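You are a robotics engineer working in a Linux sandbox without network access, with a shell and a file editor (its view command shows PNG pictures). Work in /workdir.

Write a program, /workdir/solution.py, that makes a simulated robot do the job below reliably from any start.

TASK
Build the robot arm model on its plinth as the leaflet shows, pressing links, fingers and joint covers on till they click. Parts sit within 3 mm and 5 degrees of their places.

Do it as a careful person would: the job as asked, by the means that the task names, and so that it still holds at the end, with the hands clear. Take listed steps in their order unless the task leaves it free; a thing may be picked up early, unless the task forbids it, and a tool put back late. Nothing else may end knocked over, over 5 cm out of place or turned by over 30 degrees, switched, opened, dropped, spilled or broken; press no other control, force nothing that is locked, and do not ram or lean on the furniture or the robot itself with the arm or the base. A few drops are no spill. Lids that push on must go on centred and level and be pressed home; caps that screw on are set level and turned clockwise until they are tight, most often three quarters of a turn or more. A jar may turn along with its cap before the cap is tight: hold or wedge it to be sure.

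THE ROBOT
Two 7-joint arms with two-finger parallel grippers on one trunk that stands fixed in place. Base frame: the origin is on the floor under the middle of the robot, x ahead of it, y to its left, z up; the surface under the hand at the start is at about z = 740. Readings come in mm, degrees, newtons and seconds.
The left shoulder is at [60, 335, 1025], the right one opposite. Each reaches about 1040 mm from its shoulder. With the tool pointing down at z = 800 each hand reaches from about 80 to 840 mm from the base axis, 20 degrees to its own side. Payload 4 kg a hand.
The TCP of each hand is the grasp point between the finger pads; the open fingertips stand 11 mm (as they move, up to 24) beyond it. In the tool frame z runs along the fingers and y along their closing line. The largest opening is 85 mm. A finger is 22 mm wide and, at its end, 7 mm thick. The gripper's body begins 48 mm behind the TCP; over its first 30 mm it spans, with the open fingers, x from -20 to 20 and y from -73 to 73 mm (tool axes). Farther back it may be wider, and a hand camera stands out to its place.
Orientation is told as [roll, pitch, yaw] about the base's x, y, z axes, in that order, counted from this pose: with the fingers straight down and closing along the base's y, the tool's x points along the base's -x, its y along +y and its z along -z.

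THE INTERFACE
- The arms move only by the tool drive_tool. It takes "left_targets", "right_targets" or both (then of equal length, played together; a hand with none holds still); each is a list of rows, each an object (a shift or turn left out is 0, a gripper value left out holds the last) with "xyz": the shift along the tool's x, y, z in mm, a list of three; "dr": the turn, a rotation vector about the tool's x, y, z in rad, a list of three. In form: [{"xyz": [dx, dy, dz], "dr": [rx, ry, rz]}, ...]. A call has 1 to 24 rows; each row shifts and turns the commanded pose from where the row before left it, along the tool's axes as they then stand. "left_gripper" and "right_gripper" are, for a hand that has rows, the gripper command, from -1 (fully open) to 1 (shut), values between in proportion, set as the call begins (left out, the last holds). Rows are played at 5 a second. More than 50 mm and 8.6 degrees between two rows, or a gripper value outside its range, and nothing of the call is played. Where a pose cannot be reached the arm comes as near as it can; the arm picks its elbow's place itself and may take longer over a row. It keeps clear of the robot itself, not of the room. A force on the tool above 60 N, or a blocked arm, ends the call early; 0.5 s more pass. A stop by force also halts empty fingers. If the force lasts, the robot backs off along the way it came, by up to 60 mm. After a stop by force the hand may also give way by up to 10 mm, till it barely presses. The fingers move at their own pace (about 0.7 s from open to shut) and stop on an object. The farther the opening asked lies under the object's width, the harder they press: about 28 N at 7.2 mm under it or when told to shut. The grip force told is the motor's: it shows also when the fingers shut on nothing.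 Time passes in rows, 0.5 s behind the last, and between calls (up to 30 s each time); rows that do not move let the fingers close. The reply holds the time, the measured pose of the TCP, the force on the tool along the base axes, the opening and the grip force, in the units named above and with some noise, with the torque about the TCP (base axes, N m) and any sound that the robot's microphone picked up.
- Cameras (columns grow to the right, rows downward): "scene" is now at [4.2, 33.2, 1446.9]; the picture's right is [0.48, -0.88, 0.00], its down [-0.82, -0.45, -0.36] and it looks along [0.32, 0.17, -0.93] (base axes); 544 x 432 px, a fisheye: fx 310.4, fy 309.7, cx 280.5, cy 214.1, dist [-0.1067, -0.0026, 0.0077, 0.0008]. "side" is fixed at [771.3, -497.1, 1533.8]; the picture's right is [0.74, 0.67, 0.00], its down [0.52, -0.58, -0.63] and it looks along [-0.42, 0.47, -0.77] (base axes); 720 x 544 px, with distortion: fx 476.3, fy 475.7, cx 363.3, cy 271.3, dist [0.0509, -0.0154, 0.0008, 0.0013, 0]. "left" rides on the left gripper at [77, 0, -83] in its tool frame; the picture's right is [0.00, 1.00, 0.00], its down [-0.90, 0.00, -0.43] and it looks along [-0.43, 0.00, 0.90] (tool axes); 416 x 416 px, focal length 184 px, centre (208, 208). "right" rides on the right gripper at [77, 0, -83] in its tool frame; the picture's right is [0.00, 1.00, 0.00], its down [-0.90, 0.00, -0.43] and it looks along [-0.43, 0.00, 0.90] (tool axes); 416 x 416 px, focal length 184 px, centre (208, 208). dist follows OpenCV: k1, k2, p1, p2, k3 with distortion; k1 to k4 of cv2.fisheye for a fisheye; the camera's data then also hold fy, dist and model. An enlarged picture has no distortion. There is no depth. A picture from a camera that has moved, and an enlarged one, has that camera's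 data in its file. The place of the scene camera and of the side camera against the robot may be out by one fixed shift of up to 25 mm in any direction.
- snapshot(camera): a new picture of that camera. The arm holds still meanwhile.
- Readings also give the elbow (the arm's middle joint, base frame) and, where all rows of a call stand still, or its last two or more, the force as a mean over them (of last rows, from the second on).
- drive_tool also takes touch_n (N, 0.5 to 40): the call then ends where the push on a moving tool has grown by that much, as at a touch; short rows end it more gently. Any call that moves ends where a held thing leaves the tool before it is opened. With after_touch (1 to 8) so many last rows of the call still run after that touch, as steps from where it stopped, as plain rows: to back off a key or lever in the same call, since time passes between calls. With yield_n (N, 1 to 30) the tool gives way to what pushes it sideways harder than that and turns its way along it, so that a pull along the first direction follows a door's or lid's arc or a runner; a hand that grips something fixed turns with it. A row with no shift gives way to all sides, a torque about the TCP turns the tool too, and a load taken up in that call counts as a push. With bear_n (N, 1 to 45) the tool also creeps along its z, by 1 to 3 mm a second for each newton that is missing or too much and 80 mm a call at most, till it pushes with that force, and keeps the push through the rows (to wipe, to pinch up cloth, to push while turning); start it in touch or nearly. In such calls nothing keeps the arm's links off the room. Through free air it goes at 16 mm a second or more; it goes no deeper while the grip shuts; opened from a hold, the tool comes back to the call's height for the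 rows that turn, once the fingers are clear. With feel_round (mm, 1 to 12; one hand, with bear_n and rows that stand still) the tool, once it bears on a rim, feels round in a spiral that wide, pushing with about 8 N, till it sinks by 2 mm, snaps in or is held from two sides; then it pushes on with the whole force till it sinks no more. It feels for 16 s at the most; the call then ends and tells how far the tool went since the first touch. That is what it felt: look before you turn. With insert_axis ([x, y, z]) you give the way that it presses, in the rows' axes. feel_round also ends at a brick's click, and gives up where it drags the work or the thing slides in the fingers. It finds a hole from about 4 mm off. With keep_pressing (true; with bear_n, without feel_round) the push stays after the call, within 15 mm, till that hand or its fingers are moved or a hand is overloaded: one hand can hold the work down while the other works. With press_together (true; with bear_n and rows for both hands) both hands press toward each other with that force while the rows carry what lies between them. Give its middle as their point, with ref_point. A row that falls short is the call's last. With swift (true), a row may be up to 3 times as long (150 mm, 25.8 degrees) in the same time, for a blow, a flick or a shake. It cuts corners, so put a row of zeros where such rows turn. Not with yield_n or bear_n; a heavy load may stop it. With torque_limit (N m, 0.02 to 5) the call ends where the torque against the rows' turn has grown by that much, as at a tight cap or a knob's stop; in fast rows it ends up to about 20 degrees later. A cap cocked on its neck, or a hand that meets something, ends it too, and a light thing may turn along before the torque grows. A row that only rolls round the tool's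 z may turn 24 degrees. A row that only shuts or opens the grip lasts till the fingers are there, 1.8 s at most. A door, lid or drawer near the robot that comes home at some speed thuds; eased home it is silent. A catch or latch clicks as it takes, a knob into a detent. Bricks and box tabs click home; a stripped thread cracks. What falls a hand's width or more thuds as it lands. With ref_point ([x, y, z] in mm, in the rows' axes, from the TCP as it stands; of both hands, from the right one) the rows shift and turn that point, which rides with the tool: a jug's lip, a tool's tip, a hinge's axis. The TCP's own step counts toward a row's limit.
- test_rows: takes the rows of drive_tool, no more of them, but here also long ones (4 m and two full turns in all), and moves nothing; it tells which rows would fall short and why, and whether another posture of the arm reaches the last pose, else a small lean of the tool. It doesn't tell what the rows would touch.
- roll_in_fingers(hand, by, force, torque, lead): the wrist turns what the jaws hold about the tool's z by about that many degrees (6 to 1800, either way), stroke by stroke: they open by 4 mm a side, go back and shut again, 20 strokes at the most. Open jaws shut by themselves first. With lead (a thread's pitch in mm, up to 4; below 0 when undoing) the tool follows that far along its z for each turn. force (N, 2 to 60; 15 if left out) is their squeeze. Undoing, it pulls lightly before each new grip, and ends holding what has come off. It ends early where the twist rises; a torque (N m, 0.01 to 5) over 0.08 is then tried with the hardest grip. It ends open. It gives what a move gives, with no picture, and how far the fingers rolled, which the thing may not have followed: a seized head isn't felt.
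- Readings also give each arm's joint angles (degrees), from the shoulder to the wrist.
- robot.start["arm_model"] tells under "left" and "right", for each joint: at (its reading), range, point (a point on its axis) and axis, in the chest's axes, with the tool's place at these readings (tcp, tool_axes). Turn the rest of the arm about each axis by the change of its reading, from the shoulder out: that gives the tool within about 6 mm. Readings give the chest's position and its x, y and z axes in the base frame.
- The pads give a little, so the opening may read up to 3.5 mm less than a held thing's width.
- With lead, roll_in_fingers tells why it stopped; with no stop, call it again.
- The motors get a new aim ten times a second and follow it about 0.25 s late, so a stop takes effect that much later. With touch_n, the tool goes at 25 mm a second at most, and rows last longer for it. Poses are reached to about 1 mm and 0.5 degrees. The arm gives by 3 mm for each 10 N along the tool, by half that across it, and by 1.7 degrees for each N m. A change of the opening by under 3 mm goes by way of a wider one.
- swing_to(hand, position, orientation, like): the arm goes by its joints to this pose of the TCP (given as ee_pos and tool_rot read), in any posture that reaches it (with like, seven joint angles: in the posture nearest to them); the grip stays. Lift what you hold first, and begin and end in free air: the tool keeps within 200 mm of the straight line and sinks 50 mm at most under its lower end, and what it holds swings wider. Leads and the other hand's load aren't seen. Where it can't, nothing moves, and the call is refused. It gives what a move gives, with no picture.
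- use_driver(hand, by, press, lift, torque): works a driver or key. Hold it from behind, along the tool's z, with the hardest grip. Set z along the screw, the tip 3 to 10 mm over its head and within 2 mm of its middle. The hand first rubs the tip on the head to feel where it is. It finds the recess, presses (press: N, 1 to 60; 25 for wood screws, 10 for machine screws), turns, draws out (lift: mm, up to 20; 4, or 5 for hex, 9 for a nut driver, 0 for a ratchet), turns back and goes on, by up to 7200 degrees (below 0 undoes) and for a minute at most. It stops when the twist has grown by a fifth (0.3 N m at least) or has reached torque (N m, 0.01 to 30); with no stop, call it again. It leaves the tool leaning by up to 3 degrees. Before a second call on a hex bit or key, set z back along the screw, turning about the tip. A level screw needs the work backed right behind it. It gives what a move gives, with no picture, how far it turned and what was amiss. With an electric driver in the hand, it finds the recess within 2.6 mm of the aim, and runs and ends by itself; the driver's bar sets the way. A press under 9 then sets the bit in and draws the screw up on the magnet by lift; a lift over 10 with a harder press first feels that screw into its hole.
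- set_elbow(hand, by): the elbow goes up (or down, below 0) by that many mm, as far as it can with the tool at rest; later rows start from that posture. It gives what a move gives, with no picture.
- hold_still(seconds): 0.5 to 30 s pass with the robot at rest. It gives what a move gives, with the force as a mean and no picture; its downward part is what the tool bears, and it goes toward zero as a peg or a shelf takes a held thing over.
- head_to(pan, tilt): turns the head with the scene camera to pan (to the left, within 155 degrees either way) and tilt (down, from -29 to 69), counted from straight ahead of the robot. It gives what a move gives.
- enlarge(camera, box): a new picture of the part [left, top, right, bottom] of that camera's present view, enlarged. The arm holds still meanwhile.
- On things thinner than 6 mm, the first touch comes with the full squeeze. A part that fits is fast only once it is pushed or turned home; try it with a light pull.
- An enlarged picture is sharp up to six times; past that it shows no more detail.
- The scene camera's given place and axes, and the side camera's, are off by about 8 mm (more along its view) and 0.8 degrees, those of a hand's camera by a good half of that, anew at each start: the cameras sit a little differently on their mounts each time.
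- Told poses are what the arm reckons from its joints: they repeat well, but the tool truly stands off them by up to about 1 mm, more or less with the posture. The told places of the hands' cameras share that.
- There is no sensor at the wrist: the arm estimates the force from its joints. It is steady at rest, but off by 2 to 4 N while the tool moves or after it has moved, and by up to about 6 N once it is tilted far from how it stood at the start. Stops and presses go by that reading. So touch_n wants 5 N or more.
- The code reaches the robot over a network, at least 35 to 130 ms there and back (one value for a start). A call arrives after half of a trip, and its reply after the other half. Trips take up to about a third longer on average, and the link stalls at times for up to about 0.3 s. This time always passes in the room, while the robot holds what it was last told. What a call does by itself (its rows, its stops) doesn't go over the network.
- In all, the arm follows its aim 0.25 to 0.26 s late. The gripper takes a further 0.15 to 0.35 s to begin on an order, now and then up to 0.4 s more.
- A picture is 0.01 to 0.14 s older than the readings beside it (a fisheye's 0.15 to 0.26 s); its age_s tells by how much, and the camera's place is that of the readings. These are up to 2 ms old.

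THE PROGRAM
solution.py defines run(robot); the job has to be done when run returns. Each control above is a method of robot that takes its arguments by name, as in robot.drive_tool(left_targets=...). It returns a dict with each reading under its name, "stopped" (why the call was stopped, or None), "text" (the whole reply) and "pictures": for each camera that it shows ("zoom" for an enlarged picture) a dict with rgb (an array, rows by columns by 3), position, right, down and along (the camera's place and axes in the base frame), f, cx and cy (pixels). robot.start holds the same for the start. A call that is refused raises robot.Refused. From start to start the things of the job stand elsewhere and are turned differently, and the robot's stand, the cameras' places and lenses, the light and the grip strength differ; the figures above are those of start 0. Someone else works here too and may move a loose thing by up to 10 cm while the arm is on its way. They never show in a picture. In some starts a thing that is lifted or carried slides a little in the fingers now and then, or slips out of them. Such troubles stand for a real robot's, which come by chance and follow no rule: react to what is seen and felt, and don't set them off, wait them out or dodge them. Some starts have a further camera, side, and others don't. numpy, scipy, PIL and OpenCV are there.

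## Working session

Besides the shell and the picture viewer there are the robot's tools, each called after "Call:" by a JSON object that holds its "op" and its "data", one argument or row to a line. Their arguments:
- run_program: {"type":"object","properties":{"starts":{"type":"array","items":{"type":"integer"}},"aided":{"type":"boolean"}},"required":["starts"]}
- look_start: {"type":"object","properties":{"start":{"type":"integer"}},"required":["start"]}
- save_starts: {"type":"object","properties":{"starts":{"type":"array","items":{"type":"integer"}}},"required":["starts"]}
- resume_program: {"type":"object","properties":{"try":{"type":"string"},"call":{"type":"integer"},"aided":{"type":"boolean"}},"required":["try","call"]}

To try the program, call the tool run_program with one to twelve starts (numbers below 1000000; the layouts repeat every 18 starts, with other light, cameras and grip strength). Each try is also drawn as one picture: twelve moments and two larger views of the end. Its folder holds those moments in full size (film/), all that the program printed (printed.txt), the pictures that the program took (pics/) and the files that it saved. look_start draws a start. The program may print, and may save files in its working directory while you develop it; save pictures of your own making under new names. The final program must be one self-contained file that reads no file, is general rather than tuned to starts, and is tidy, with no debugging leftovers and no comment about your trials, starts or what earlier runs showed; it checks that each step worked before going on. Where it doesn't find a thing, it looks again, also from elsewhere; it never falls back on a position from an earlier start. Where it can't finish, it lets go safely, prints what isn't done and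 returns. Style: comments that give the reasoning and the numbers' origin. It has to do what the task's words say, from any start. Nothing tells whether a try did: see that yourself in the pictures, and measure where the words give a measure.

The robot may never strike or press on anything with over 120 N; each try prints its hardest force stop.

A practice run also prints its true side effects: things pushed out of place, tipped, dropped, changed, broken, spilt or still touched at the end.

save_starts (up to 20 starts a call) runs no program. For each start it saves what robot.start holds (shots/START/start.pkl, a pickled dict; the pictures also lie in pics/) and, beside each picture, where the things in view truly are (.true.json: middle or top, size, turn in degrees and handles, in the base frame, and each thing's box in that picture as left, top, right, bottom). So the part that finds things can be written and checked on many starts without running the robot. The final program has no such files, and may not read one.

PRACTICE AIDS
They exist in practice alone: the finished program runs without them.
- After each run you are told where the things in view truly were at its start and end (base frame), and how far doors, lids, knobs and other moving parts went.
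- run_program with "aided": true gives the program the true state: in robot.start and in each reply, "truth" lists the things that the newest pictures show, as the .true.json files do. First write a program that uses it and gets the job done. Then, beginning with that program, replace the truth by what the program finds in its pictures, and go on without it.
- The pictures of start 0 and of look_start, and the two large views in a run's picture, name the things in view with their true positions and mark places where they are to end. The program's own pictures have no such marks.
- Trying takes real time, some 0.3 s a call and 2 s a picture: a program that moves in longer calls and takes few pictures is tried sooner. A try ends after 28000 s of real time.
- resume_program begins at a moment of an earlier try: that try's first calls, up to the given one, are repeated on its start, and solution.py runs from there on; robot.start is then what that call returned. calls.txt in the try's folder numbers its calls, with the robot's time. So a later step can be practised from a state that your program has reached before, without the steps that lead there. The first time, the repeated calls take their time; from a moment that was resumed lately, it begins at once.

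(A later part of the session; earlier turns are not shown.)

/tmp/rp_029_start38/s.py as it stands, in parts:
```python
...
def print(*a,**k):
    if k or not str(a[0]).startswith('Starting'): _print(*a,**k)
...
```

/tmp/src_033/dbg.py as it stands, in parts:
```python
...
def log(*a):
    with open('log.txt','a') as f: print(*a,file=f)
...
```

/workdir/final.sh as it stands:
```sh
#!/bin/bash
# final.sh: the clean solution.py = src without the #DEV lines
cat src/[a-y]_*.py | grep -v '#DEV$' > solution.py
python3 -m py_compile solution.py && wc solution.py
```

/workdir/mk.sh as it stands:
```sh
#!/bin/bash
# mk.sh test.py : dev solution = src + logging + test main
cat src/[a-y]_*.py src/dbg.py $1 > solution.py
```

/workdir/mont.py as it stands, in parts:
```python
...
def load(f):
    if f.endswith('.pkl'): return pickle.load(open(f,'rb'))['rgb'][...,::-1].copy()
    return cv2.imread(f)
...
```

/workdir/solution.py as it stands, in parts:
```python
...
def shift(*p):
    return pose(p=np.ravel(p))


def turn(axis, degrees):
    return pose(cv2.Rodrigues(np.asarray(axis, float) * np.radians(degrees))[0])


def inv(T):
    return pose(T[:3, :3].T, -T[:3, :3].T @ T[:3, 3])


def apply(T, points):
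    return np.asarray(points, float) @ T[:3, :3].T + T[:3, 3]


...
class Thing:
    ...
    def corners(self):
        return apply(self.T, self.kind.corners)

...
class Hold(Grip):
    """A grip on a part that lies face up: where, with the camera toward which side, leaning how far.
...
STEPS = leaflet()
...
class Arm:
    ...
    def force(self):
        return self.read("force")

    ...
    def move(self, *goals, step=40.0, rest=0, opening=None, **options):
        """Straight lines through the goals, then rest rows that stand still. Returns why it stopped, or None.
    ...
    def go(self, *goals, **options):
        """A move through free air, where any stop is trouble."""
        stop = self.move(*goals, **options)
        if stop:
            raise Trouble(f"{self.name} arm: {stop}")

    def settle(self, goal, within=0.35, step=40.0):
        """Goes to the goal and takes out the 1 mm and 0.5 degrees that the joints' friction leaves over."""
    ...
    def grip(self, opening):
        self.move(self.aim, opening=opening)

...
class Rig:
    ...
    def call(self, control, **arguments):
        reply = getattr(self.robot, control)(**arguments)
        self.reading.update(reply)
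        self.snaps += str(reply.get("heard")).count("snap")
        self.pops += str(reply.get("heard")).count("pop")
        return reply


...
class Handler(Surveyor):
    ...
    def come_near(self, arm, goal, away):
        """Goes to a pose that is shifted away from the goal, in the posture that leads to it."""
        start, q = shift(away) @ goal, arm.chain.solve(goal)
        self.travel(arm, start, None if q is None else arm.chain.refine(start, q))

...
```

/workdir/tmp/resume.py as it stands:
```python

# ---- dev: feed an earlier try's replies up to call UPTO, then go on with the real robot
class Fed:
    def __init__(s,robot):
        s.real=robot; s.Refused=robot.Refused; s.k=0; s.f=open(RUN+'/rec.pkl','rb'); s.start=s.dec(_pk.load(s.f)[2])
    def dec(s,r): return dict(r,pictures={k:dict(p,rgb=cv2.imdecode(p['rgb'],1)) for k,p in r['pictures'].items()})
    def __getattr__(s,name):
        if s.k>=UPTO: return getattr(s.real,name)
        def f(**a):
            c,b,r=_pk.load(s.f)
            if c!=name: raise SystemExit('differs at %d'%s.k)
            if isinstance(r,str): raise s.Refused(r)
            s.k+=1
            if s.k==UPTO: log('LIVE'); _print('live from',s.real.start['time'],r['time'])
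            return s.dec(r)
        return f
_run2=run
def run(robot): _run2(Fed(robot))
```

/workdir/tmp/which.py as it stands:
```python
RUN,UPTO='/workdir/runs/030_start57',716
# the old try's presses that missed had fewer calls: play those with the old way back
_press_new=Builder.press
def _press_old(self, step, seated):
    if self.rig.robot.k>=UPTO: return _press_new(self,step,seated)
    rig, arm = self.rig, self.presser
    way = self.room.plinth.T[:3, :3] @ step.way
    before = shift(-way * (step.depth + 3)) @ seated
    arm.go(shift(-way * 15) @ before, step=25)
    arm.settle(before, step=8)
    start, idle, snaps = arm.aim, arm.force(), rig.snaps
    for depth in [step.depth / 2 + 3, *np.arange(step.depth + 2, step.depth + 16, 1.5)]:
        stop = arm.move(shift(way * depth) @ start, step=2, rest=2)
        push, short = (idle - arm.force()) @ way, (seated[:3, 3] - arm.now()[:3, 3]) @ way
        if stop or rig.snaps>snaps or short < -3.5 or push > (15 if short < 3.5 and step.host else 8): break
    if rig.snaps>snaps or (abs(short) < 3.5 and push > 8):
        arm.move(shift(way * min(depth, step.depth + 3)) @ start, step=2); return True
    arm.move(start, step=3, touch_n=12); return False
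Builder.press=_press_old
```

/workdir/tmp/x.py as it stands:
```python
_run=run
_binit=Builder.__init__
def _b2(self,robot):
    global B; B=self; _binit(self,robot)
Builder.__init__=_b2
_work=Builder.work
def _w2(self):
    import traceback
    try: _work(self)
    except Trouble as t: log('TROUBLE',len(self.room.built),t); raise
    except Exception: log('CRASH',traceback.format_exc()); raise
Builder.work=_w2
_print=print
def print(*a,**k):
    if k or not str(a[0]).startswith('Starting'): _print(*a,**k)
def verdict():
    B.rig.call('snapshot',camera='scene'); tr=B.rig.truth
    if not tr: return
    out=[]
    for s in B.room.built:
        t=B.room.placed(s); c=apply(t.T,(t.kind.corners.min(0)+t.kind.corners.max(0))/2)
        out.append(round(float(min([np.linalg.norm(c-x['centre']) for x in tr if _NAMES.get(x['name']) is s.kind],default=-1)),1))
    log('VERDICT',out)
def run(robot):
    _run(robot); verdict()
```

Call:
{"op": "run_program", "data": {
  "starts": [66,67,68,69,70,71,72,73,74,75,76,77],
  "aided": false
}}

```text
start 66: the program ran to its end; ended at 1187 s after 688 calls; force stops 0; side effects: none; picture: runs/033_start66/film.png
truly, at the start (base frame, mm): model plinth middle [483.0, -61.0, 753.0], turned 61.0 degrees; shoulder post middle [414.0, 108.0, 755.0], turned -104.0 degrees; upper arm link middle [360.0, 310.0, 753.0], turned -90.0 degrees; forearm link middle [642.0, 303.0, 752.0], turned -172.0 degrees; gripper body middle [580.0, -310.0, 751.0], turned -3.0 degrees; gripper finger middle [474.0, -240.0, 746.0], turned 26.0 degrees; gripper finger middle [353.0, -264.0, 746.0], turned 99.0 degrees; large joint cover middle [572.0, 121.0, 746.0], turned -13.0 degrees; medium joint cover middle [398.0,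 -194.0, 746.0], turned 176.0 degrees; small joint cover middle [638.0, -207.0, 746.0], turned -110.0 degrees; orange t-shirt middle [503.0, -466.0, 756.0], its own corners (two of the hem, then the upper outer ends) [[363.0, -557.0, 742.0], [474.0, -429.0, 741.0], [524.0, -434.0, 745.0], [306.0, -487.0, 749.0]], the middle of its top edge [492.0, -360.0, 743.0], 33% lying open; robot model leaflet middle [794.0, 26.0, 873.0], turned -97.0 degrees
truly, at the end (base frame, mm): model plinth middle [521.0, -10.0, 753.0], turned 180.0 degrees; shoulder post middle [539.0, -29.0, 795.0], turned 180.0 degrees; upper arm link middle [554.0, -9.0, 861.0], turned 180.0 degrees; forearm link middle [522.0, 7.0, 918.0], turned 180.0 degrees; gripper body middle [466.0, 21.0, 916.0], turned 180.0 degrees; gripper finger middle [449.0, 28.0, 877.0], turned 180.0 degrees; gripper finger middle [483.0, 28.0, 878.0], turned 180.0 degrees; large joint cover middle [539.0, -2.0, 817.0], turned -180.0 degrees; medium joint cover middle [574.0, 15.0, 909.0], turned 0.0 degrees; small joint cover middle [466.0, 30.0, 930.0], turned -5.0 degrees; orange t-shirt middle [503.0, -466.0, 756.0], its own corners (two of the hem, then the upper outer ends) [[363.0, -557.0, 742.0], [474.0, -429.0, 741.0], [524.0, -434.0, 745.0], [306.0, -487.0, 749.0]], the middle of its top edge [492.0, -360.0, 743.0], 33% lying open
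Starting anew after 5 parts: the outer finger cannot be made out in the fingers
The model is built.

start 67: the program ran to its end; ended at 1055 s after 634 calls; force stops 0; side effects: none; picture: runs/033_start67/film.png
truly, at the start (base frame, mm): model plinth middle [494.0, -7.0, 753.0], turned -98.0 degrees; shoulder post middle [323.0, 33.0, 755.0], turned 4.0 degrees; upper arm link middle [362.0, 249.0, 753.0], turned 86.0 degrees; forearm link middle [561.0, 242.0, 752.0], turned 99.0 degrees; gripper body middle [357.0, -252.0, 751.0], turned -48.0 degrees; gripper finger middle [612.0, -355.0, 746.0], turned 123.0 degrees; gripper finger middle [642.0, -146.0, 746.0], turned 12.0 degrees; large joint cover middle [609.0, 114.0, 746.0], turned 96.0 degrees; medium joint cover middle [471.0, -151.0, 746.0], turned 125.0 degrees; small joint cover middle [398.0, -144.0, 746.0], turned 16.0 degrees; orange t-shirt middle [503.0, -566.0, 756.0], its own corners (two of the hem, then the upper outer ends) [[363.0, -657.0, 742.0], [474.0, -529.0, 741.0], [523.0, -534.0, 745.0], [305.0, -587.0, 749.0]], the middle of its top edge [492.0, -460.0, 743.0], 33% lying open; robot model leaflet middle [839.0, 1.0, 873.0], turned -89.0 degrees
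truly, at the end (base frame, mm): model plinth middle [520.0, -11.0, 753.0], turned -180.0 degrees; shoulder post middle [538.0, -30.0, 795.0], turned -180.0 degrees; upper arm link middle [553.0, -10.0, 862.0], turned -180.0 degrees; forearm link middle [521.0, 7.0, 918.0], turned -180.0 degrees; gripper body middle [465.0, 20.0, 916.0], turned -180.0 degrees; gripper finger middle [448.0, 28.0, 878.0], turned -180.0 degrees; gripper finger middle [482.0, 28.0, 878.0], turned -180.0 degrees; large joint cover middle [538.0, -3.0, 817.0], turned 20.0 degrees; medium joint cover middle [573.0, 15.0, 909.0], turned 3.0 degrees; small joint cover middle [465.0, 29.0, 930.0], turned 180.0 degrees; orange t-shirt middle [503.0, -566.0, 756.0], its own corners (two of the hem, then the upper outer ends) [[363.0, -657.0, 742.0], [474.0, -529.0, 741.0], [523.0, -534.0, 745.0], [305.0, -587.0, 749.0]], the middle of its top edge [492.0, -460.0, 743.0], 33% lying open
The model is built.

start 68: the program ran to its end; ended at 1113 s after 683 calls; force stops 0; side effects: none; picture: runs/033_start68/film.png
truly, at the start (base frame, mm): model plinth middle [496.0, -186.0, 753.0], turned -166.0 degrees; shoulder post middle [486.0, 44.0, 755.0], turned -76.0 degrees; upper arm link middle [321.0, 209.0, 753.0], turned 0.0 degrees; forearm link middle [594.0, 161.0, 752.0], turned -84.0 degrees; gripper body middle [615.0, 31.0, 751.0], turned -117.0 degrees; gripper finger middle [565.0, -342.0, 746.0], turned 91.0 degrees; gripper finger middle [495.0, -419.0, 746.0], turned 97.0 degrees; large joint cover middle [639.0, -329.0, 746.0], turned 151.0 degrees; medium joint cover middle [326.0, -318.0, 746.0], turned -57.0 degrees; small joint cover middle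 [439.0, -310.0, 746.0], turned -124.0 degrees; orange t-shirt middle [503.0, -616.0, 756.0], its own corners (two of the hem, then the upper outer ends) [[363.0, -707.0, 742.0], [475.0, -579.0, 741.0], [524.0, -584.0, 745.0], [306.0, -637.0, 749.0]], the middle of its top edge [492.0, -510.0, 743.0], 33% lying open
truly, at the end (base frame, mm): model plinth middle [541.0, -70.0, 753.0], turned -180.0 degrees; shoulder post middle [559.0, -89.0, 795.0], turned -180.0 degrees; upper arm link middle [574.0, -69.0, 862.0], turned -180.0 degrees; forearm link middle [542.0, -52.0, 918.0], turned -180.0 degrees; gripper body middle [486.0, -39.0, 916.0], turned -180.0 degrees; gripper finger middle [503.0, -31.0, 877.0], turned -180.0 degrees; gripper finger middle [469.0, -31.0, 877.0], turned -180.0 degrees; large joint cover middle [559.0, -62.0, 817.0], turned 73.0 degrees; medium joint cover middle [594.0, -44.0, 909.0], turned -177.0 degrees; small joint cover middle [485.0, -30.0, 930.0], turned -3.0 degrees; orange t-shirt middle [503.0, -616.0, 756.0], its own corners (two of the hem, then the upper outer ends) [[363.0, -707.0, 742.0], [475.0, -579.0, 741.0], [524.0, -584.0, 745.0], [306.0, -637.0, 749.0]], the middle of its top edge [492.0, -510.0, 743.0], 33% lying open
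The model is built.

start 69: the program ran to its end; ended at 1741 s after 1032 calls; force stops 0; side effects: none; picture: runs/033_start69/film.png
truly, at the start (base frame, mm): model plinth middle [407.0, -139.0, 753.0], turned -111.0 degrees; shoulder post middle [489.0, 48.0, 755.0], turned 172.0 degrees; upper arm link middle [351.0, 143.0, 753.0], turned -76.0 degrees; forearm link middle [574.0, 224.0, 752.0], turned -88.0 degrees; gripper body middle [544.0, -142.0, 751.0], turned -29.0 degrees; gripper finger middle [607.0, 52.0, 746.0], turned -135.0 degrees; gripper finger middle [641.0, -70.0, 746.0], turned 124.0 degrees; large joint cover middle [312.0, 26.0, 746.0], turned 171.0 degrees; medium joint cover middle [372.0, -9.0, 746.0], turned 91.0 degrees; small joint cover middle [455.0, -319.0, 746.0], turned -115.0 degrees; robot model leaflet middle [808.0, -93.0, 873.0], turned -91.0 degrees
truly, at the end (base frame, mm): model plinth middle [500.0, -31.0, 753.0], turned 180.0 degrees; shoulder post middle [518.0, -50.0, 795.0], turned 180.0 degrees; upper arm link middle [534.0, -30.0, 861.0], turned 180.0 degrees; forearm link middle [501.0, -14.0, 918.0], turned 180.0 degrees; gripper body middle [445.0, 0.0, 916.0], turned 180.0 degrees; gripper finger middle [462.0, 8.0, 877.0], turned 180.0 degrees; gripper finger middle [428.0, 8.0, 877.0], turned 180.0 degrees; large joint cover middle [518.0, -23.0, 817.0], turned -1.0 degrees; medium joint cover middle [554.0, -6.0, 909.0], turned 51.0 degrees; small joint cover middle [446.0, 9.0, 930.0], turned -4.0 degrees; orange t-shirt middle [503.0, -566.0, 756.0], its own corners (two of the hem, then the upper outer ends) [[363.0, -657.0, 742.0], [475.0, -529.0, 741.0], [524.0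, -534.0, 745.0], [306.0, -587.0, 749.0]], the middle of its top edge [492.0, -460.0, 743.0], 33% lying open
Starting anew after 0 parts: left arm: stopped (left hand): the held thing left the tool; the commanded pose is now the measured one
Starting anew after 0 parts: left arm: stopped in row 4 (left hand): the held thing left the tool; the commanded pose is now the measured one
Starting anew after 2 parts: left arm: stopped (left hand): the held thing left the tool; the commanded pose is now the measured one
Starting anew after 5 parts: right arm: stopped (right hand): the held thing left the tool; the commanded pose is now the measured one
Starting anew after 5 parts: left arm: stopped (left hand): the held thing left the tool; the commanded pose is now the measured one
Starting anew after 5 parts: left arm: stopped (left hand): the held thing left the tool; the commanded pose is now the measured one
Starting anew after 8 parts: left arm: stopped (left hand): the held thing left the tool; the commanded pose is now the measured one
The model is built.

start 70: the program ran to its end; ended at 2387 s after 1310 calls; force stops 0; side effects: none; picture: runs/033_start70/film.png
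truly, at the start (base frame, mm): model plinth middle [585.0, -13.0, 753.0], turned 62.0 degrees; shoulder post middle [346.0, -34.0, 755.0], turned -157.0 degrees; upper arm link middle [376.0, 320.0, 753.0], turned 126.0 degrees; forearm link middle [551.0, 209.0, 752.0], turned -116.0 degrees; gripper body middle [527.0, -209.0, 751.0], turned -11.0 degrees; gripper finger middle [575.0, -326.0, 746.0], turned -1.0 degrees; gripper finger middle [364.0, -242.0, 746.0], turned 154.0 degrees; large joint cover middle [345.0, 143.0, 746.0], turned 162.0 degrees; medium joint cover middle [456.0, 104.0, 746.0], turned -40.0 degrees; small joint cover middle [682.0, -180.0, 746.0], turned 54.0 degrees; orange t-shirt middle [503.0, -516.0, 756.0], its own corners (two of the hem, then the upper outer ends) [[363.0, -607.0, 742.0], [475.0, -479.0, 741.0], [524.0, -484.0, 745.0], [306.0, -537.0, 749.0]], the middle of its top edge [492.0, -410.0, 743.0], 33% lying open; robot model leaflet middle [830.0, -63.0, 873.0], turned -87.0 degrees
truly, at the end (base frame, mm): model plinth middle [520.0, -10.0, 753.0], turned -180.0 degrees; shoulder post middle [538.0, -29.0, 795.0], turned -180.0 degrees; upper arm link middle [553.0, -9.0, 862.0], turned -180.0 degrees; forearm link middle [521.0, 7.0, 917.0], turned -180.0 degrees; gripper body middle [465.0, 21.0, 913.0], turned -180.0 degrees; gripper finger middle [448.0, 28.0, 875.0], turned -180.0 degrees; gripper finger middle [482.0, 28.0, 875.0], turned -180.0 degrees; large joint cover middle [538.0, -2.0, 817.0], turned 0.0 degrees; medium joint cover middle [573.0, 15.0, 909.0], turned -178.0 degrees; small joint cover middle [464.0, 30.0, 928.0], turned 177.0 degrees; orange t-shirt middle [503.0, -516.0, 756.0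], its own corners (two of the hem, then the upper outer ends) [[363.0, -607.0, 742.0], [475.0, -479.0, 741.0], [524.0, -484.0, 745.0], [306.0, -537.0, 749.0]], the middle of its top edge [492.0, -410.0, 743.0], 33% lying open
Starting anew after 0 parts: left arm: stopped in row 8 (left hand): the held thing left the tool; the commanded pose is now the measured one
Starting anew after 4 parts: left arm: stopped (left hand): the held thing left the tool; the commanded pose is now the measured one
Starting anew after 5 parts: left arm: stopped (left hand): the held thing left the tool; the commanded pose is now the measured one
Starting anew after 5 parts: the finger slipped out of the fingers
The model is built.

start 71: the program ran to its end; ended at 1022 s after 661 calls; force stops 0; side effects: none; picture: runs/033_start71/film.png
truly, at the start (base frame, mm): model plinth middle [414.0, 42.0, 753.0], turned -92.0 degrees; shoulder post middle [276.0, 105.0, 755.0], turned -126.0 degrees; upper arm link middle [308.0, 326.0, 753.0], turned -97.0 degrees; forearm link middle [527.0, 232.0, 752.0], turned 66.0 degrees; gripper body middle [601.0, -264.0, 751.0], turned 143.0 degrees; gripper finger middle [518.0, -16.0, 746.0], turned 34.0 degrees; gripper finger middle [536.0, 75.0, 746.0], turned 134.0 degrees; large joint cover middle [416.0, 211.0, 746.0], turned -11.0 degrees; medium joint cover middle [377.0, -278.0, 746.0], turned 168.0 degrees; small joint cover middle [490.0, -115.0, 746.0], turned 47.0 degrees; robot model leaflet middle [742.0, 81.0, 873.0], turned -96.0 degrees; orange t-shirt middle [453.0, -516.0, 756.0], its own corners (two of the hem, then the upper outer ends) [[313.0, -607.0, 742.0], [424.0, -479.0, 741.0], [473.0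, -484.0, 745.0], [255.0, -537.0, 749.0]], the middle of its top edge [442.0, -410.0, 743.0], 33% lying open
truly, at the end (base frame, mm): model plinth middle [500.0, -31.0, 753.0], turned 180.0 degrees; shoulder post middle [519.0, -50.0, 795.0], turned 180.0 degrees; upper arm link middle [534.0, -30.0, 862.0], turned 180.0 degrees; forearm link middle [500.0, -13.0, 918.0], turned 180.0 degrees; gripper body middle [444.0, 0.0, 915.0], turned 180.0 degrees; gripper finger middle [428.0, 8.0, 877.0], turned 180.0 degrees; gripper finger middle [462.0, 8.0, 877.0], turned 180.0 degrees; large joint cover middle [519.0, -23.0, 817.0], turned -180.0 degrees; medium joint cover middle [552.0, -6.0, 909.0], turned 0.0 degrees; small joint cover middle [444.0, 9.0, 929.0], turned 179.0 degrees; orange t-shirt middle [453.0, -516.0, 756.0], its own corners (two of the hem, then the upper outer ends) [[313.0, -607.0, 742.0], [424.0, -479.0, 741.0], [473.0, -484.0, 745.0], [255.0, -537.0, 749.0]], the middle of its top edge [442.0, -410.0, 743.0], 33% lying open
The model is built.

start 72: the program ran to its end; ended at 1135 s after 662 calls; force stops 0; side effects: none; picture: runs/033_start72/film.png
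truly, at the start (base frame, mm): model plinth middle [476.0, 7.0, 753.0], turned -89.0 degrees; shoulder post middle [599.0, -57.0, 755.0], turned 15.0 degrees; upper arm link middle [349.0, 301.0, 753.0], turned -47.0 degrees; forearm link middle [330.0, 85.0, 752.0], turned -137.0 degrees; gripper body middle [302.0, -147.0, 751.0], turned 51.0 degrees; gripper finger middle [690.0, -250.0, 746.0], turned -21.0 degrees; gripper finger middle [346.0, -299.0, 746.0], turned -86.0 degrees; large joint cover middle [250.0, -321.0, 746.0], turned 21.0 degrees; medium joint cover middle [457.0, -121.0, 746.0], turned 99.0 degrees; small joint cover middle [480.0, -235.0, 746.0], turned -62.0 degrees; orange t-shirt middle [453.0, -516.0, 756.0], its own corners (two of the hem, then the upper outer ends) [[313.0, -607.0, 742.0], [424.0, -479.0, 741.0], [473.0, -484.0, 745.0], [255.0, -537.0, 749.0]], the middle of its top edge [442.0, -410.0, 743.0], 33% lying open; robot model leaflet middle [765.0, 6.0, 873.0], turned -92.0 degrees
truly, at the end (base frame, mm): model plinth middle [538.0, 71.0, 753.0], turned 178.0 degrees; shoulder post middle [556.0, 51.0, 795.0], turned 178.0 degrees; upper arm link middle [571.0, 71.0, 862.0], turned 178.0 degrees; forearm link middle [539.0, 88.0, 917.0], turned 178.0 degrees; gripper body middle [483.0, 104.0, 913.0], turned 178.0 degrees; gripper finger middle [468.0, 112.0, 875.0], turned 178.0 degrees; gripper finger middle [502.0, 111.0, 875.0], turned 178.0 degrees; large joint cover middle [557.0, 78.0, 817.0], turned 177.0 degrees; medium joint cover middle [591.0, 94.0, 909.0], turned 14.0 degrees; small joint cover middle [483.0, 113.0, 927.0], turned -178.0 degrees; orange t-shirt middle [453.0, -516.0, 756.0], its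 own corners (two of the hem, then the upper outer ends) [[313.0, -607.0, 742.0], [424.0, -479.0, 741.0], [473.0, -484.0, 745.0], [255.0, -537.0, 749.0]], the middle of its top edge [442.0, -410.0, 743.0], 33% lying open
The model is built.

start 73: the program ran to its end; ended at 988 s after 654 calls; force stops 0; side effects: none; picture: runs/033_start73/film.png
truly, at the start (base frame, mm): model plinth middle [545.0, 96.0, 753.0], turned -144.0 degrees; shoulder post middle [352.0, 45.0, 755.0], turned -103.0 degrees; upper arm link middle [451.0, 333.0, 753.0], turned 135.0 degrees; forearm link middle [603.0, 377.0, 752.0], turned -77.0 degrees; gripper body middle [444.0, -94.0, 751.0], turned -165.0 degrees; gripper finger middle [620.0, -180.0, 746.0], turned -99.0 degrees; gripper finger middle [375.0, -99.0, 746.0], turned 156.0 degrees; large joint cover middle [303.0, -154.0, 746.0], turned -119.0 degrees; medium joint cover middle [409.0, 204.0, 746.0], turned -33.0 degrees; small joint cover middle [507.0, -201.0, 746.0], turned 164.0 degrees
truly, at the end (base frame, mm): model plinth middle [540.0, 29.0, 753.0], turned 180.0 degrees; shoulder post middle [558.0, 10.0, 795.0], turned 180.0 degrees; upper arm link middle [573.0, 30.0, 862.0], turned 180.0 degrees; forearm link middle [541.0, 46.0, 918.0], turned 180.0 degrees; gripper body middle [485.0, 60.0, 915.0], turned 180.0 degrees; gripper finger middle [468.0, 68.0, 877.0], turned 180.0 degrees; gripper finger middle [502.0, 68.0, 877.0], turned 180.0 degrees; large joint cover middle [558.0, 37.0, 817.0], turned -1.0 degrees; medium joint cover middle [593.0, 54.0, 909.0], turned -179.0 degrees; small joint cover middle [485.0, 69.0, 929.0], turned 1.0 degrees; orange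 t-shirt middle [503.0, -416.0, 756.0], its own corners (two of the hem, then the upper outer ends) [[363.0, -507.0, 742.0], [474.0, -379.0, 741.0], [523.0, -384.0, 745.0], [305.0, -437.0, 749.0]], the middle of its top edge [492.0, -310.0, 743.0], 33% lying open
The model is built.

start 74: the program ran to its end; ended at 1656 s after 988 calls; force stops 0; side effects: none; picture: runs/033_start74/film.png
truly, at the start (base frame, mm): model plinth middle [422.0, -190.0, 753.0], turned -13.0 degrees; shoulder post middle [366.0, 27.0, 755.0], turned -58.0 degrees; upper arm link middle [354.0, 208.0, 753.0], turned 105.0 degrees; forearm link middle [549.0, 48.0, 752.0], turned -82.0 degrees; gripper body middle [284.0, -123.0, 751.0], turned -179.0 degrees; gripper finger middle [493.0, -320.0, 746.0], turned -3.0 degrees; gripper finger middle [524.0, -59.0, 746.0], turned 97.0 degrees; large joint cover middle [611.0, -354.0, 746.0], turned 173.0 degrees; medium joint cover middle [552.0, -220.0, 746.0], turned -100.0 degrees; small joint cover middle [450.0, -77.0, 746.0], turned -59.0 degrees; robot model leaflet middle [769.0, -88.0, 873.0], turned -85.0 degrees; orange t-shirt middle [453.0, -616.0, 756.0], its own corners (two of the hem, then the upper outer ends) [[313.0, -707.0, 742.0], [425.0, -579.0, 741.0], [474.0, -584.0, 745.0], [256.0, -637.0, 749.0]], the middle of its top edge [442.0, -510.0, 743.0], 33% lying open
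truly, at the end (base frame, mm): model plinth middle [500.0, -31.0, 753.0], turned 180.0 degrees; shoulder post middle [518.0, -50.0, 795.0], turned 180.0 degrees; upper arm link middle [534.0, -30.0, 862.0], turned 180.0 degrees; forearm link middle [501.0, -14.0, 918.0], turned 180.0 degrees; gripper body middle [445.0, 0.0, 915.0], turned 180.0 degrees; gripper finger middle [428.0, 7.0, 877.0], turned 180.0 degrees; gripper finger middle [462.0, 7.0, 877.0], turned 180.0 degrees; large joint cover middle [518.0, -23.0, 817.0], turned 5.0 degrees; medium joint cover middle [553.0, -6.0, 909.0], turned 171.0 degrees; small joint cover middle [445.0, 9.0, 929.0], turned -177.0 degrees; orange t-shirt middle [453.0, -616.0, 756.0], its own corners (two of the hem, then the upper outer ends) [[313.0, -707.0, 742.0], [425.0, -579.0, 741.0], [474.0, -584.0, 745.0], [256.0, -637.0, 749.0]], the middle of its top edge [442.0, -510.0, 743.0], 33% lying open
Starting anew after 4 parts: left arm: stopped (left hand): the held thing left the tool; the commanded pose is now the measured one
Starting anew after 5 parts: left arm: stopped (left hand): the held thing left the tool; the commanded pose is now the measured one
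Starting anew after 5 parts: left arm: stopped (left hand): the held thing left the tool; the commanded pose is now the measured one
Starting anew after 7 parts: left arm: stopped (left hand): the held thing left the tool; the commanded pose is now the measured one
The model is built.

start 75: the program ran to its end; ended at 1139 s after 673 calls; force stops 0; side effects: none; picture: runs/033_start75/film.png
truly, at the start (base frame, mm): model plinth middle [404.0, 156.0, 753.0], turned -7.0 degrees; shoulder post middle [554.0, 282.0, 755.0], turned 106.0 degrees; upper arm link middle [402.0, 315.0, 753.0], turned -108.0 degrees; forearm link middle [589.0, 115.0, 752.0], turned -23.0 degrees; gripper body middle [331.0, -24.0, 751.0], turned 166.0 degrees; gripper finger middle [687.0, -317.0, 746.0], turned 57.0 degrees; gripper finger middle [601.0, -21.0, 746.0], turned -161.0 degrees; large joint cover middle [448.0, -150.0, 746.0], turned 110.0 degrees; medium joint cover middle [532.0, -213.0, 746.0], turned -158.0 degrees; small joint cover middle [451.0, -364.0, 746.0], turned 112.0 degrees
truly, at the end (base frame, mm): model plinth middle [521.0, -10.0, 753.0], turned -180.0 degrees; shoulder post middle [539.0, -29.0, 795.0], turned -180.0 degrees; upper arm link middle [555.0, -9.0, 861.0], turned -180.0 degrees; forearm link middle [522.0, 7.0, 918.0], turned -180.0 degrees; gripper body middle [466.0, 20.0, 915.0], turned -180.0 degrees; gripper finger middle [449.0, 28.0, 877.0], turned -180.0 degrees; gripper finger middle [483.0, 28.0, 877.0], turned -180.0 degrees; large joint cover middle [539.0, -2.0, 817.0], turned 5.0 degrees; medium joint cover middle [574.0, 15.0, 909.0], turned -1.0 degrees; small joint cover middle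 [466.0, 30.0, 930.0], turned 5.0 degrees; orange t-shirt middle [503.0, -566.0, 756.0], its own corners (two of the hem, then the upper outer ends) [[363.0, -657.0, 742.0], [474.0, -529.0, 741.0], [523.0, -534.0, 745.0], [305.0, -587.0, 749.0]], the middle of its top edge [492.0, -460.0, 743.0], 33% lying open
The model is built.

start 76: the program ran to its end; ended at 1354 s after 838 calls; force stops 0; side effects: none; picture: runs/033_start76/film.png
truly, at the start (base frame, mm): model plinth middle [675.0, 89.0, 753.0], turned -35.0 degrees; shoulder post middle [731.0, 231.0, 755.0], turned 33.0 degrees; upper arm link middle [349.0, 223.0, 753.0], turned 144.0 degrees; forearm link middle [594.0, 325.0, 752.0], turned -172.0 degrees; gripper body middle [599.0, -42.0, 751.0], turned -132.0 degrees; gripper finger middle [907.0, 11.0, 746.0], turned -40.0 degrees; gripper finger middle [786.0, -281.0, 746.0], turned 154.0 degrees; large joint cover middle [508.0, 203.0, 746.0], turned -101.0 degrees; medium joint cover middle [689.0, -75.0, 746.0], turned 68.0 degrees; small joint cover middle [933.0, -83.0, 746.0], turned -24.0 degrees
truly, at the end (base frame, mm): model plinth middle [540.0, 70.0, 753.0], turned 180.0 degrees; shoulder post middle [558.0, 51.0, 795.0], turned 180.0 degrees; upper arm link middle [573.0, 71.0, 862.0], turned 180.0 degrees; forearm link middle [541.0, 87.0, 918.0], turned -180.0 degrees; gripper body middle [485.0, 101.0, 916.0], turned 180.0 degrees; gripper finger middle [502.0, 109.0, 877.0], turned 180.0 degrees; gripper finger middle [468.0, 109.0, 877.0], turned 180.0 degrees; large joint cover middle [558.0, 78.0, 817.0], turned -10.0 degrees; medium joint cover middle [593.0, 95.0, 909.0], turned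 176.0 degrees; small joint cover middle [485.0, 110.0, 930.0], turned -179.0 degrees
Starting anew after 2 parts: left arm: stopped (left hand): the held thing left the tool; the commanded pose is now the measured one
Starting anew after 5 parts: the outer finger cannot be made out in the fingers
Starting anew after 7 parts: the medium cover slipped out of the fingers
Starting anew after 7 parts: the medium cover slipped out of the fingers
The model is built.

start 77: the program ran to its end; ended at 1158 s after 719 calls; force stops 0; side effects: none; picture: runs/033_start77/film.png
truly, at the start (base frame, mm): model plinth middle [539.0, 63.0, 753.0], turned 164.0 degrees; shoulder post middle [392.0, -70.0, 755.0], turned -107.0 degrees; upper arm link middle [407.0, 208.0, 753.0], turned 93.0 degrees; forearm link middle [563.0, 268.0, 752.0], turned 129.0 degrees; gripper body middle [550.0, -146.0, 751.0], turned 42.0 degrees; gripper finger middle [287.0, -28.0, 746.0], turned -129.0 degrees; gripper finger middle [338.0, -218.0, 746.0], turned -16.0 degrees; large joint cover middle [369.0, -374.0, 746.0], turned 59.0 degrees; medium joint cover middle [462.0, -224.0, 746.0], turned -162.0 degrees; small joint cover middle [257.0, -99.0, 746.0], turned -166.0 degrees; robot model leaflet middle [757.0, 30.0, 873.0], turned -89.0 degrees; orange t-shirt middle [453.0, -516.0, 756.0], its own corners (two of the hem, then the upper outer ends) [[313.0, -607.0, 742.0], [425.0, -479.0, 741.0], [474.0, -484.0, 745.0], [256.0, -537.0, 749.0]], the middle of its top edge [442.0, -410.0, 743.0], 33% lying open
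truly, at the end (base frame, mm): model plinth middle [521.0, 10.0, 753.0], turned 180.0 degrees; shoulder post middle [539.0, -10.0, 795.0], turned 180.0 degrees; upper arm link middle [554.0, 10.0, 861.0], turned 180.0 degrees; forearm link middle [522.0, 27.0, 918.0], turned 180.0 degrees; gripper body middle [466.0, 40.0, 916.0], turned 180.0 degrees; gripper finger middle [483.0, 48.0, 878.0], turned 180.0 degrees; gripper finger middle [449.0, 48.0, 878.0], turned 180.0 degrees; large joint cover middle [539.0, 17.0, 817.0], turned 176.0 degrees; medium joint cover middle [574.0, 34.0, 909.0], turned -1.0 degrees; small joint cover middle [466.0, 50.0, 930.0], turned -1.0 degrees; orange t-shirt middle [453.0, -516.0, 756.0], its own corners (two of the hem, then the upper outer ends) [[313.0, -607.0, 742.0], [425.0, -479.0, 741.0], [474.0, -484.0, 745.0], [256.0, -537.0, 749.0]], the middle of its top edge [442.0, -410.0, 743.0], 33% lying open
Starting anew after 3 parts: left arm: stopped in row 4 (left hand): the held thing left the tool; the commanded pose is now the measured one
Starting anew after 3 parts: left arm: stopped (left hand): the held thing left the tool; the commanded pose is now the measured one
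Starting anew after 5 parts: left arm: stopped (left hand): the held thing left the tool; the commanded pose is now the measured one
The model is built.
```

```bash
cd /workdir; cat > tmp/chk.py <<'E'
import sys; sys.path.insert(0,'/workdir')
from solution import *
D={66:(180,"521 -10 753 539 -29 795 554 -9 861 522 7 918 466 21 916 449 28 877 483 28 878 539 -2 817 574 15 909 466 30 930"),
67:(180,"520 -11 753 538 -30 795 553 -10 862 521 7 918 465 20 916 448 28 878 482 28 878 538 -3 817 573 15 909 465 29 930"),
68:(180,"541 -70 753 559 -89 795 574 -69 862 542 -52 918 486 -39 916 503 -31 877 469 -31 877 559 -62 817 594 -44 909 485 -30 930"),
69:(180,"500 -31 753 518 -50 795 534 -30 861 501 -14 918 445 0 916 462 8 877 428 8 877 518 -23 817 554 -6 909 446 9 930"),
70:(180,"520 -10 753 538 -29 795 553 -9 862 521 7 917 465 21 913 448 28 875 482 28 875 538 -2 817 573 15 909 464 30 928"),
71:(180,"500 -31 753 519 -50 795 534 -30 862 500 -13 918 444 0 915 428 8 877 462 8 877 519 -23 817 552 -6 909 444 9 929"),
72:(178,"538 71 753 556 51 795 571 71 862 539 88 917 483 104 913 468 112 875 502 111 875 557 78 817 591 94 909 483 113 927"),
73:(180,"540 29 753 558 10 795 573 30 862 541 46 918 485 60 915 468 68 877 502 68 877 558 37 817 593 54 909 485 69 929"),
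74:(180,"500 -31 753 518 -50 795 534 -30 862 501 -14 918 445 0 915 428 7 877 462 7 877 518 -23 817 553 -6 909 445 9 929"),
75:(180,"521 -10 753 539 -29 795 555 -9 861 522 7 918 466 20 915 449 28 877 483 28 877 539 -2 817 574 15 909 466 30 930"),
76:(180,"540 70 753 558 51 795 573 71 862 541 87 918 485 101 916 502 109 877 468 109 877 558 78 817 593 95 909 485 110 930"),
77:(180,"521 10 753 539 -10 795 554 10 861 522 27 918 466 40 916 483 48 878 449 48 878 539 17 817 574 34 909 466 50 930")}
nom=np.array([apply(s.seat,(s.kind.corners.min(0)+s.kind.corners.max(0))/2) for s in STEPS])
host=[None]+[STEPS.index(s.host) for s in STEPS[1:]]
for n,(yaw,t) in D.items():
    p=np.array(t.split(),float).reshape(-1,3); T=shift(p[0]-(0,0,13))@turn(Z,yaw); q=apply(inv(T),p[1:])
    q=np.vstack([q[:4],sorted(q[4:6],key=lambda v:v[0]),q[[8,7,6]]])
    R,_=Rotation.align_vectors(q-q.mean(0),nom-nom.mean(0))
    rel=[np.linalg.norm(q[0]-nom[0])]+[np.linalg.norm(q[i]-q[h]-R.apply(nom[i]-nom[h])) for i,h in enumerate(host) if h is not None]
    print(n,'lean %.1f deg'%np.degrees(R.magnitude()),'off its host (mm)',np.round(rel,1),'max vs plinth %.1f'%np.linalg.norm(q-nom,axis=1).max())
E
python3 tmp/chk.py; ls runs/033_start69/film | tail -4; cmp solution.py runs/033_start69/solution.py && echo same
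```

```text
66 lean 2.0 deg off its host (mm) [1.5 0.6 0.9 0.6 0.7 1.  0.2 0.4 0.5] max vs plinth 6.8
67 lean 2.2 deg off its host (mm) [1.5 0.9 0.7 0.4 0.5 0.6 0.2 0.4 0.9] max vs plinth 6.8
68 lean 2.3 deg off its host (mm) [1.5 0.7 0.8 0.4 0.9 0.8 1.  0.3 0.8] max vs plinth 6.9
69 lean 1.9 deg off its host (mm) [1.5 0.7 0.9 0.3 0.8 0.8 1.  1.1 0.6] max vs plinth 6.9
70 lean 2.4 deg off its host (mm) [1.5 0.7 1.8 1.2 0.8 1.  1.1 0.7 0.5] max vs plinth 7.7
71 lean 2.2 deg off its host (mm) [1.8 0.6 0.8 0.6 0.6 0.7 0.3 0.8 0.5] max vs plinth 7.2
72 lean 2.6 deg off its host (mm) [1.3 0.7 1.7 0.9 0.8 1.  0.2 0.7 0.5] max vs plinth 8.4
73 lean 2.0 deg off its host (mm) [1.5 0.6 1.  0.7 0.5 0.5 0.2 0.6 0.7] max vs plinth 7.2
74 lean 2.1 deg off its host (mm) [1.5 1.  0.6 0.9 0.7 0.7 0.2 0.3 1. ] max vs plinth 7.2
75 lean 2.0 deg off its host (mm) [1.5 0.9 0.8 0.9 0.3 0.5 1.3 0.2 0.7] max vs plinth 6.8
76 lean 2.0 deg off its host (mm) [1.5 0.7 0.9 0.3 0.9 0.7 0.2 0.6 0.7] max vs plinth 6.8
77 lean 2.1 deg off its host (mm) [0.5 0.7 0.7 0.7 0.6 0.4 1.  0.5 0.6] max vs plinth 6.8
08_993s.png
09_1223s.png
10_1432s.png
11_1741s.png
same
```

View /workdir/runs/033_start70/film.png

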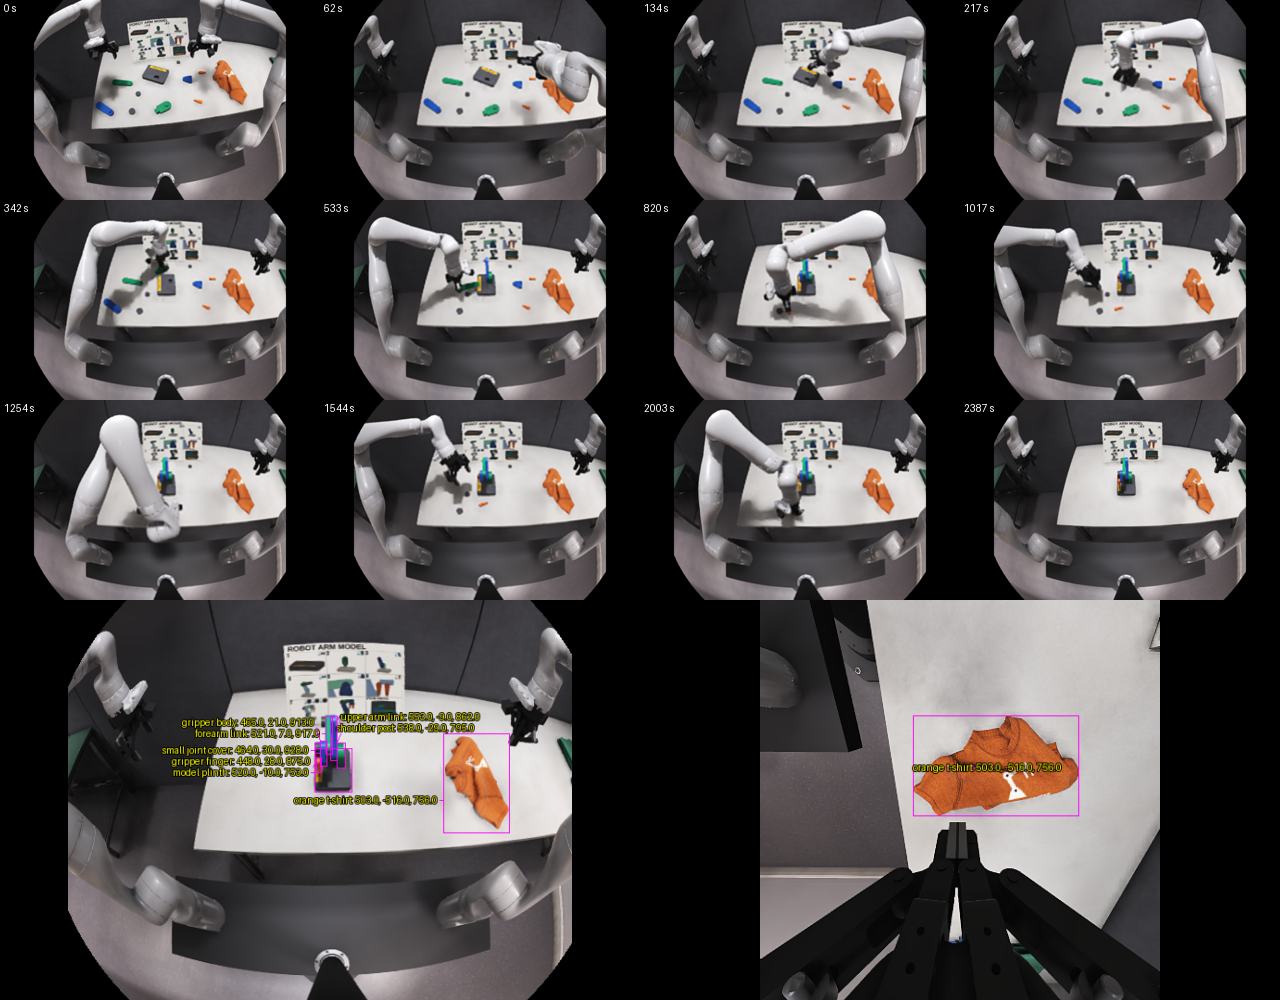

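```bash
cd /workdir; python3 - <<'E'
import json,glob
f=sorted(glob.glob('shots/*/pics/*scene*.true.json'))[0]
d=json.load(open(f)); print(f,type(d))
t=d if isinstance(d,list) else d.get('things',d)
print(set(k for x in t for k in x) if isinstance(t,list) else list(t)); print(t[1] if isinstance(t,list) else '')
E
cat > tmp/upright.py <<'E'

def truth(tag):
    tr={}
    for cam in ('left','scene'):
        B.rig.call('snapshot',camera=cam)
        for t in B.rig.truth or []:
            if t['name'] in _NAMES: tr[t['name']]=(t['centre'],t.get('tilt'))
    log('TRUE',tag,round(B.rig.reading['time']),[(n[:8],*tr[n]) for n in ('model plinth','shoulder post','forearm link','small joint cover') if n in tr])
def nudge(step,by):
    room,arm=B.room,B.presser
    tips = Hold(step.kind, (0, 0), step.hold.side, step.hold.lean, width=2, lift=step.kind.thick)
    seated = room.plinth.T @ step.seat @ tips.G; way=room.plinth.T[:3,1]
    arm.grip(0); B.come_near(arm, seated, -50 * way)
    arm.settle(shift(-4*way)@seated,step=15)
    arm.move(shift(by*way)@seated,step=1,rest=3); log('F',arm.force()); truth('pushed %s %s'%(step.name,by))
    arm.move(shift(-4*way)@seated,step=.7,rest=2); arm.go(shift(-50*way)@seated,step=15)
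    truth('after')
    for s in (5,30,30): B.rig.call('hold_still',seconds=s); truth('+%d'%s)
_run3=run
def run(robot):
    _run3(robot); truth('end')
    nudge(STEPS[7],7); nudge(STEPS[7],11); nudge(STEPS[8],4)
E
./mk.sh "tmp/x.py tmp/resume.py tmp/which.py tmp/upright.py"; python3 -c "import solution"
```

```text
shots/0/pics/000_scene.true.json <class 'dict'>
{'yaw', 'name', 'size', 'foot_top_z', 'box', 'tilt', 'centre'}
{'name': 'shoulder post', 'centre': [599.0, -57.0, 755.0], 'size': [52.0, 98.0, 31.0], 'yaw': 15.0, 'tilt': 0, 'foot_top_z': [740.0, 771.0], 'box': [394, 138, 427, 161]}
```

Call:
{"op": "resume_program", "data": {
  "try": "030_start57",
  "call": 716,
  "aided": true
}}

```text
start 57: the program ran to its end; ended at 1566 s after 105 calls; force stops 0; side effects: none; picture: runs/034_start57/film.png
truly, at the start (base frame, mm): model plinth middle [404.0, 156.0, 753.0], turned -7.0 degrees; shoulder post middle [554.0, 282.0, 755.0], turned 106.0 degrees; upper arm link middle [402.0, 315.0, 753.0], turned -108.0 degrees; forearm link middle [589.0, 115.0, 752.0], turned -23.0 degrees; gripper body middle [331.0, -24.0, 751.0], turned 166.0 degrees; gripper finger middle [687.0, -317.0, 746.0], turned 57.0 degrees; gripper finger middle [601.0, -21.0, 746.0], turned -161.0 degrees; large joint cover middle [448.0, -150.0, 746.0], turned 110.0 degrees; medium joint cover middle [532.0, -213.0, 746.0], turned -158.0 degrees; small joint cover middle [451.0, -364.0, 746.0], turned 112.0 degrees; robot model leaflet middle [809.0, 39.0, 873.0], turned -96.0 degrees
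truly, at the end (base frame, mm): model plinth middle [520.0, -11.0, 753.0], turned 180.0 degrees; shoulder post middle [538.0, -30.0, 795.0], turned 180.0 degrees; upper arm link middle [554.0, -10.0, 862.0], turned 180.0 degrees; forearm link middle [521.0, 6.0, 917.0], turned -180.0 degrees; gripper body middle [465.0, 20.0, 914.0], turned -180.0 degrees; gripper finger middle [449.0, 27.0, 875.0], turned 180.0 degrees; gripper finger middle [483.0, 27.0, 876.0], turned 180.0 degrees; large joint cover middle [538.0, -3.0, 817.0], turned 4.0 degrees; medium joint cover middle [573.0, 14.0, 909.0], turned -1.0 degrees; small joint cover middle [465.0, 29.0, 928.0], turned 5.0 degrees; robot model leaflet middle [809.0, 39.0, 873.0], turned -96.0 degrees; orange t-shirt middle [503.0, -566.0, 756.0], its own corners (two of the hem, then the upper outer ends) [[363.0, -657.0, 742.0], [474.0, -529.0, 741.0], [523.0, -534.0, 745.0], [305.0, -587.0, 749.0]], the middle of its top edge [492.0, -460.0, 743.0], 33% lying open
live from 1217.4 1217.4
The model is built.
```

```bash
cd /workdir; ./final.sh >/dev/null; cmp solution.py /tmp/solution_033.py && echo restored; grep "^TRUE\|^F " runs/034_start57/log.txt | cut -c1-250
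```

```text
restored
TRUE end 1306 [('model pl', [520.0, -11.0, 753.0], 0), ('shoulder', [539.0, -30.0, 795.0], 92), ('forearm ', [521.0, 6.0, 917.0], 92), ('small jo', [465.0, 29.0, 928.0], 92)]
F [-0.3  1.7  1.2]
TRUE pushed medium cover 7 1323 [('model pl', [520.0, -11.0, 753.0], 0), ('shoulder', [538.0, -32.0, 795.0], 89), ('forearm ', [521.0, -2.0, 919.0], 89), ('small jo', [465.0, 20.0, 931.0], 89)]
TRUE after 1329 [('model pl', [520.0, -11.0, 753.0], 0), ('shoulder', [539.0, -30.0, 795.0], 92), ('forearm ', [521.0, 6.0, 917.0], 92), ('small jo', [465.0, 29.0, 928.0], 92)]
TRUE +5 1335 [('model pl', [520.0, -11.0, 753.0], 0), ('shoulder', [539.0, -30.0, 795.0], 92), ('forearm ', [521.0, 6.0, 917.0], 92), ('small jo', [465.0, 29.0, 928.0], 92)]
TRUE +30 1366 [('model pl', [520.0, -11.0, 753.0], 0), ('shoulder', [539.0, -30.0, 795.0], 92), ('forearm ', [521.0, 6.0, 917.0], 92), ('small jo', [465.0, 29.0, 928.0], 92)]
TRUE +30 1397 [('model pl', [520.0, -11.0, 753.0], 0), ('shoulder', [539.0, -30.0, 795.0], 92), ('forearm ', [521.0, 6.0, 917.0], 92), ('small jo', [465.0, 29.0, 928.0], 92)]
F [1.2 1.5 1.8]
TRUE pushed medium cover 11 1410 [('model pl', [520.0, -11.0, 753.0], 0), ('shoulder', [538.0, -33.0, 796.0], 88), ('forearm ', [521.0, -6.0, 920.0], 88), ('small jo', [465.0, 16.0, 932.0], 88)]
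TRUE after 1417 [('model pl', [520.0, -11.0, 753.0], 0), ('shoulder', [539.0, -30.0, 795.0], 92), ('forearm ', [521.0, 6.0, 917.0], 92), ('small jo', [465.0, 29.0, 928.0], 92)]
TRUE +5 1423 [('model pl', [520.0, -11.0, 753.0], 0), ('shoulder', [539.0, -30.0, 795.0], 92), ('forearm ', [521.0, 6.0, 917.0], 92), ('small jo', [465.0, 29.0, 928.0], 92)]
TRUE +30 1454 [('model pl', [520.0, -11.0, 753.0], 0), ('shoulder', [539.0, -30.0, 795.0], 92), ('forearm ', [521.0, 6.0, 917.0], 92), ('small jo', [465.0, 29.0, 928.0], 92)]
TRUE +30 1485 [('model pl', [520.0, -11.0, 753.0], 0), ('shoulder', [539.0, -30.0, 795.0], 92), ('forearm ', [521.0, 6.0, 917.0], 92), ('small jo', [465.0, 29.0, 928.0], 92)]
F [0.6 3.5 2.5]
TRUE pushed large cover 4 1492 [('model pl', [520.0, -11.0, 753.0], 0), ('shoulder', [538.0, -33.0, 795.0], 88), ('forearm ', [521.0, -5.0, 919.0], 88), ('small jo', [465.0, 17.0, 932.0], 88)]
TRUE after 1498 [('model pl', [520.0, -11.0, 753.0], 0), ('shoulder', [538.0, -30.0, 795.0], 92), ('forearm ', [521.0, 6.0, 917.0], 92), ('small jo', [465.0, 29.0, 928.0], 92)]
TRUE +5 1503 [('model pl', [520.0, -11.0, 753.0], 0), ('shoulder', [538.0, -30.0, 795.0], 92), ('forearm ', [521.0, 6.0, 917.0], 92), ('small jo', [465.0, 29.0, 928.0], 92)]
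TRUE +30 1534 [('model pl', [520.0, -11.0, 753.0], 0), ('shoulder', [538.0, -30.0, 795.0], 92), ('forearm ', [521.0, 6.0, 917.0], 92), ('small jo', [465.0, 29.0, 928.0], 92)]
TRUE +30 1565 [('model pl', [520.0, -11.0, 753.0], 0), ('shoulder', [538.0, -30.0, 795.0], 92), ('forearm ', [521.0, 6.0, 917.0], 92), ('small jo', [465.0, 29.0, 928.0], 92)]
```

```bash
cd /workdir; ./mk.sh tmp/x.py; python3 -c "import solution"; df -h /workdir | tail -1
```

```text
/dev/vda        252G   12G   70G  15% /
```

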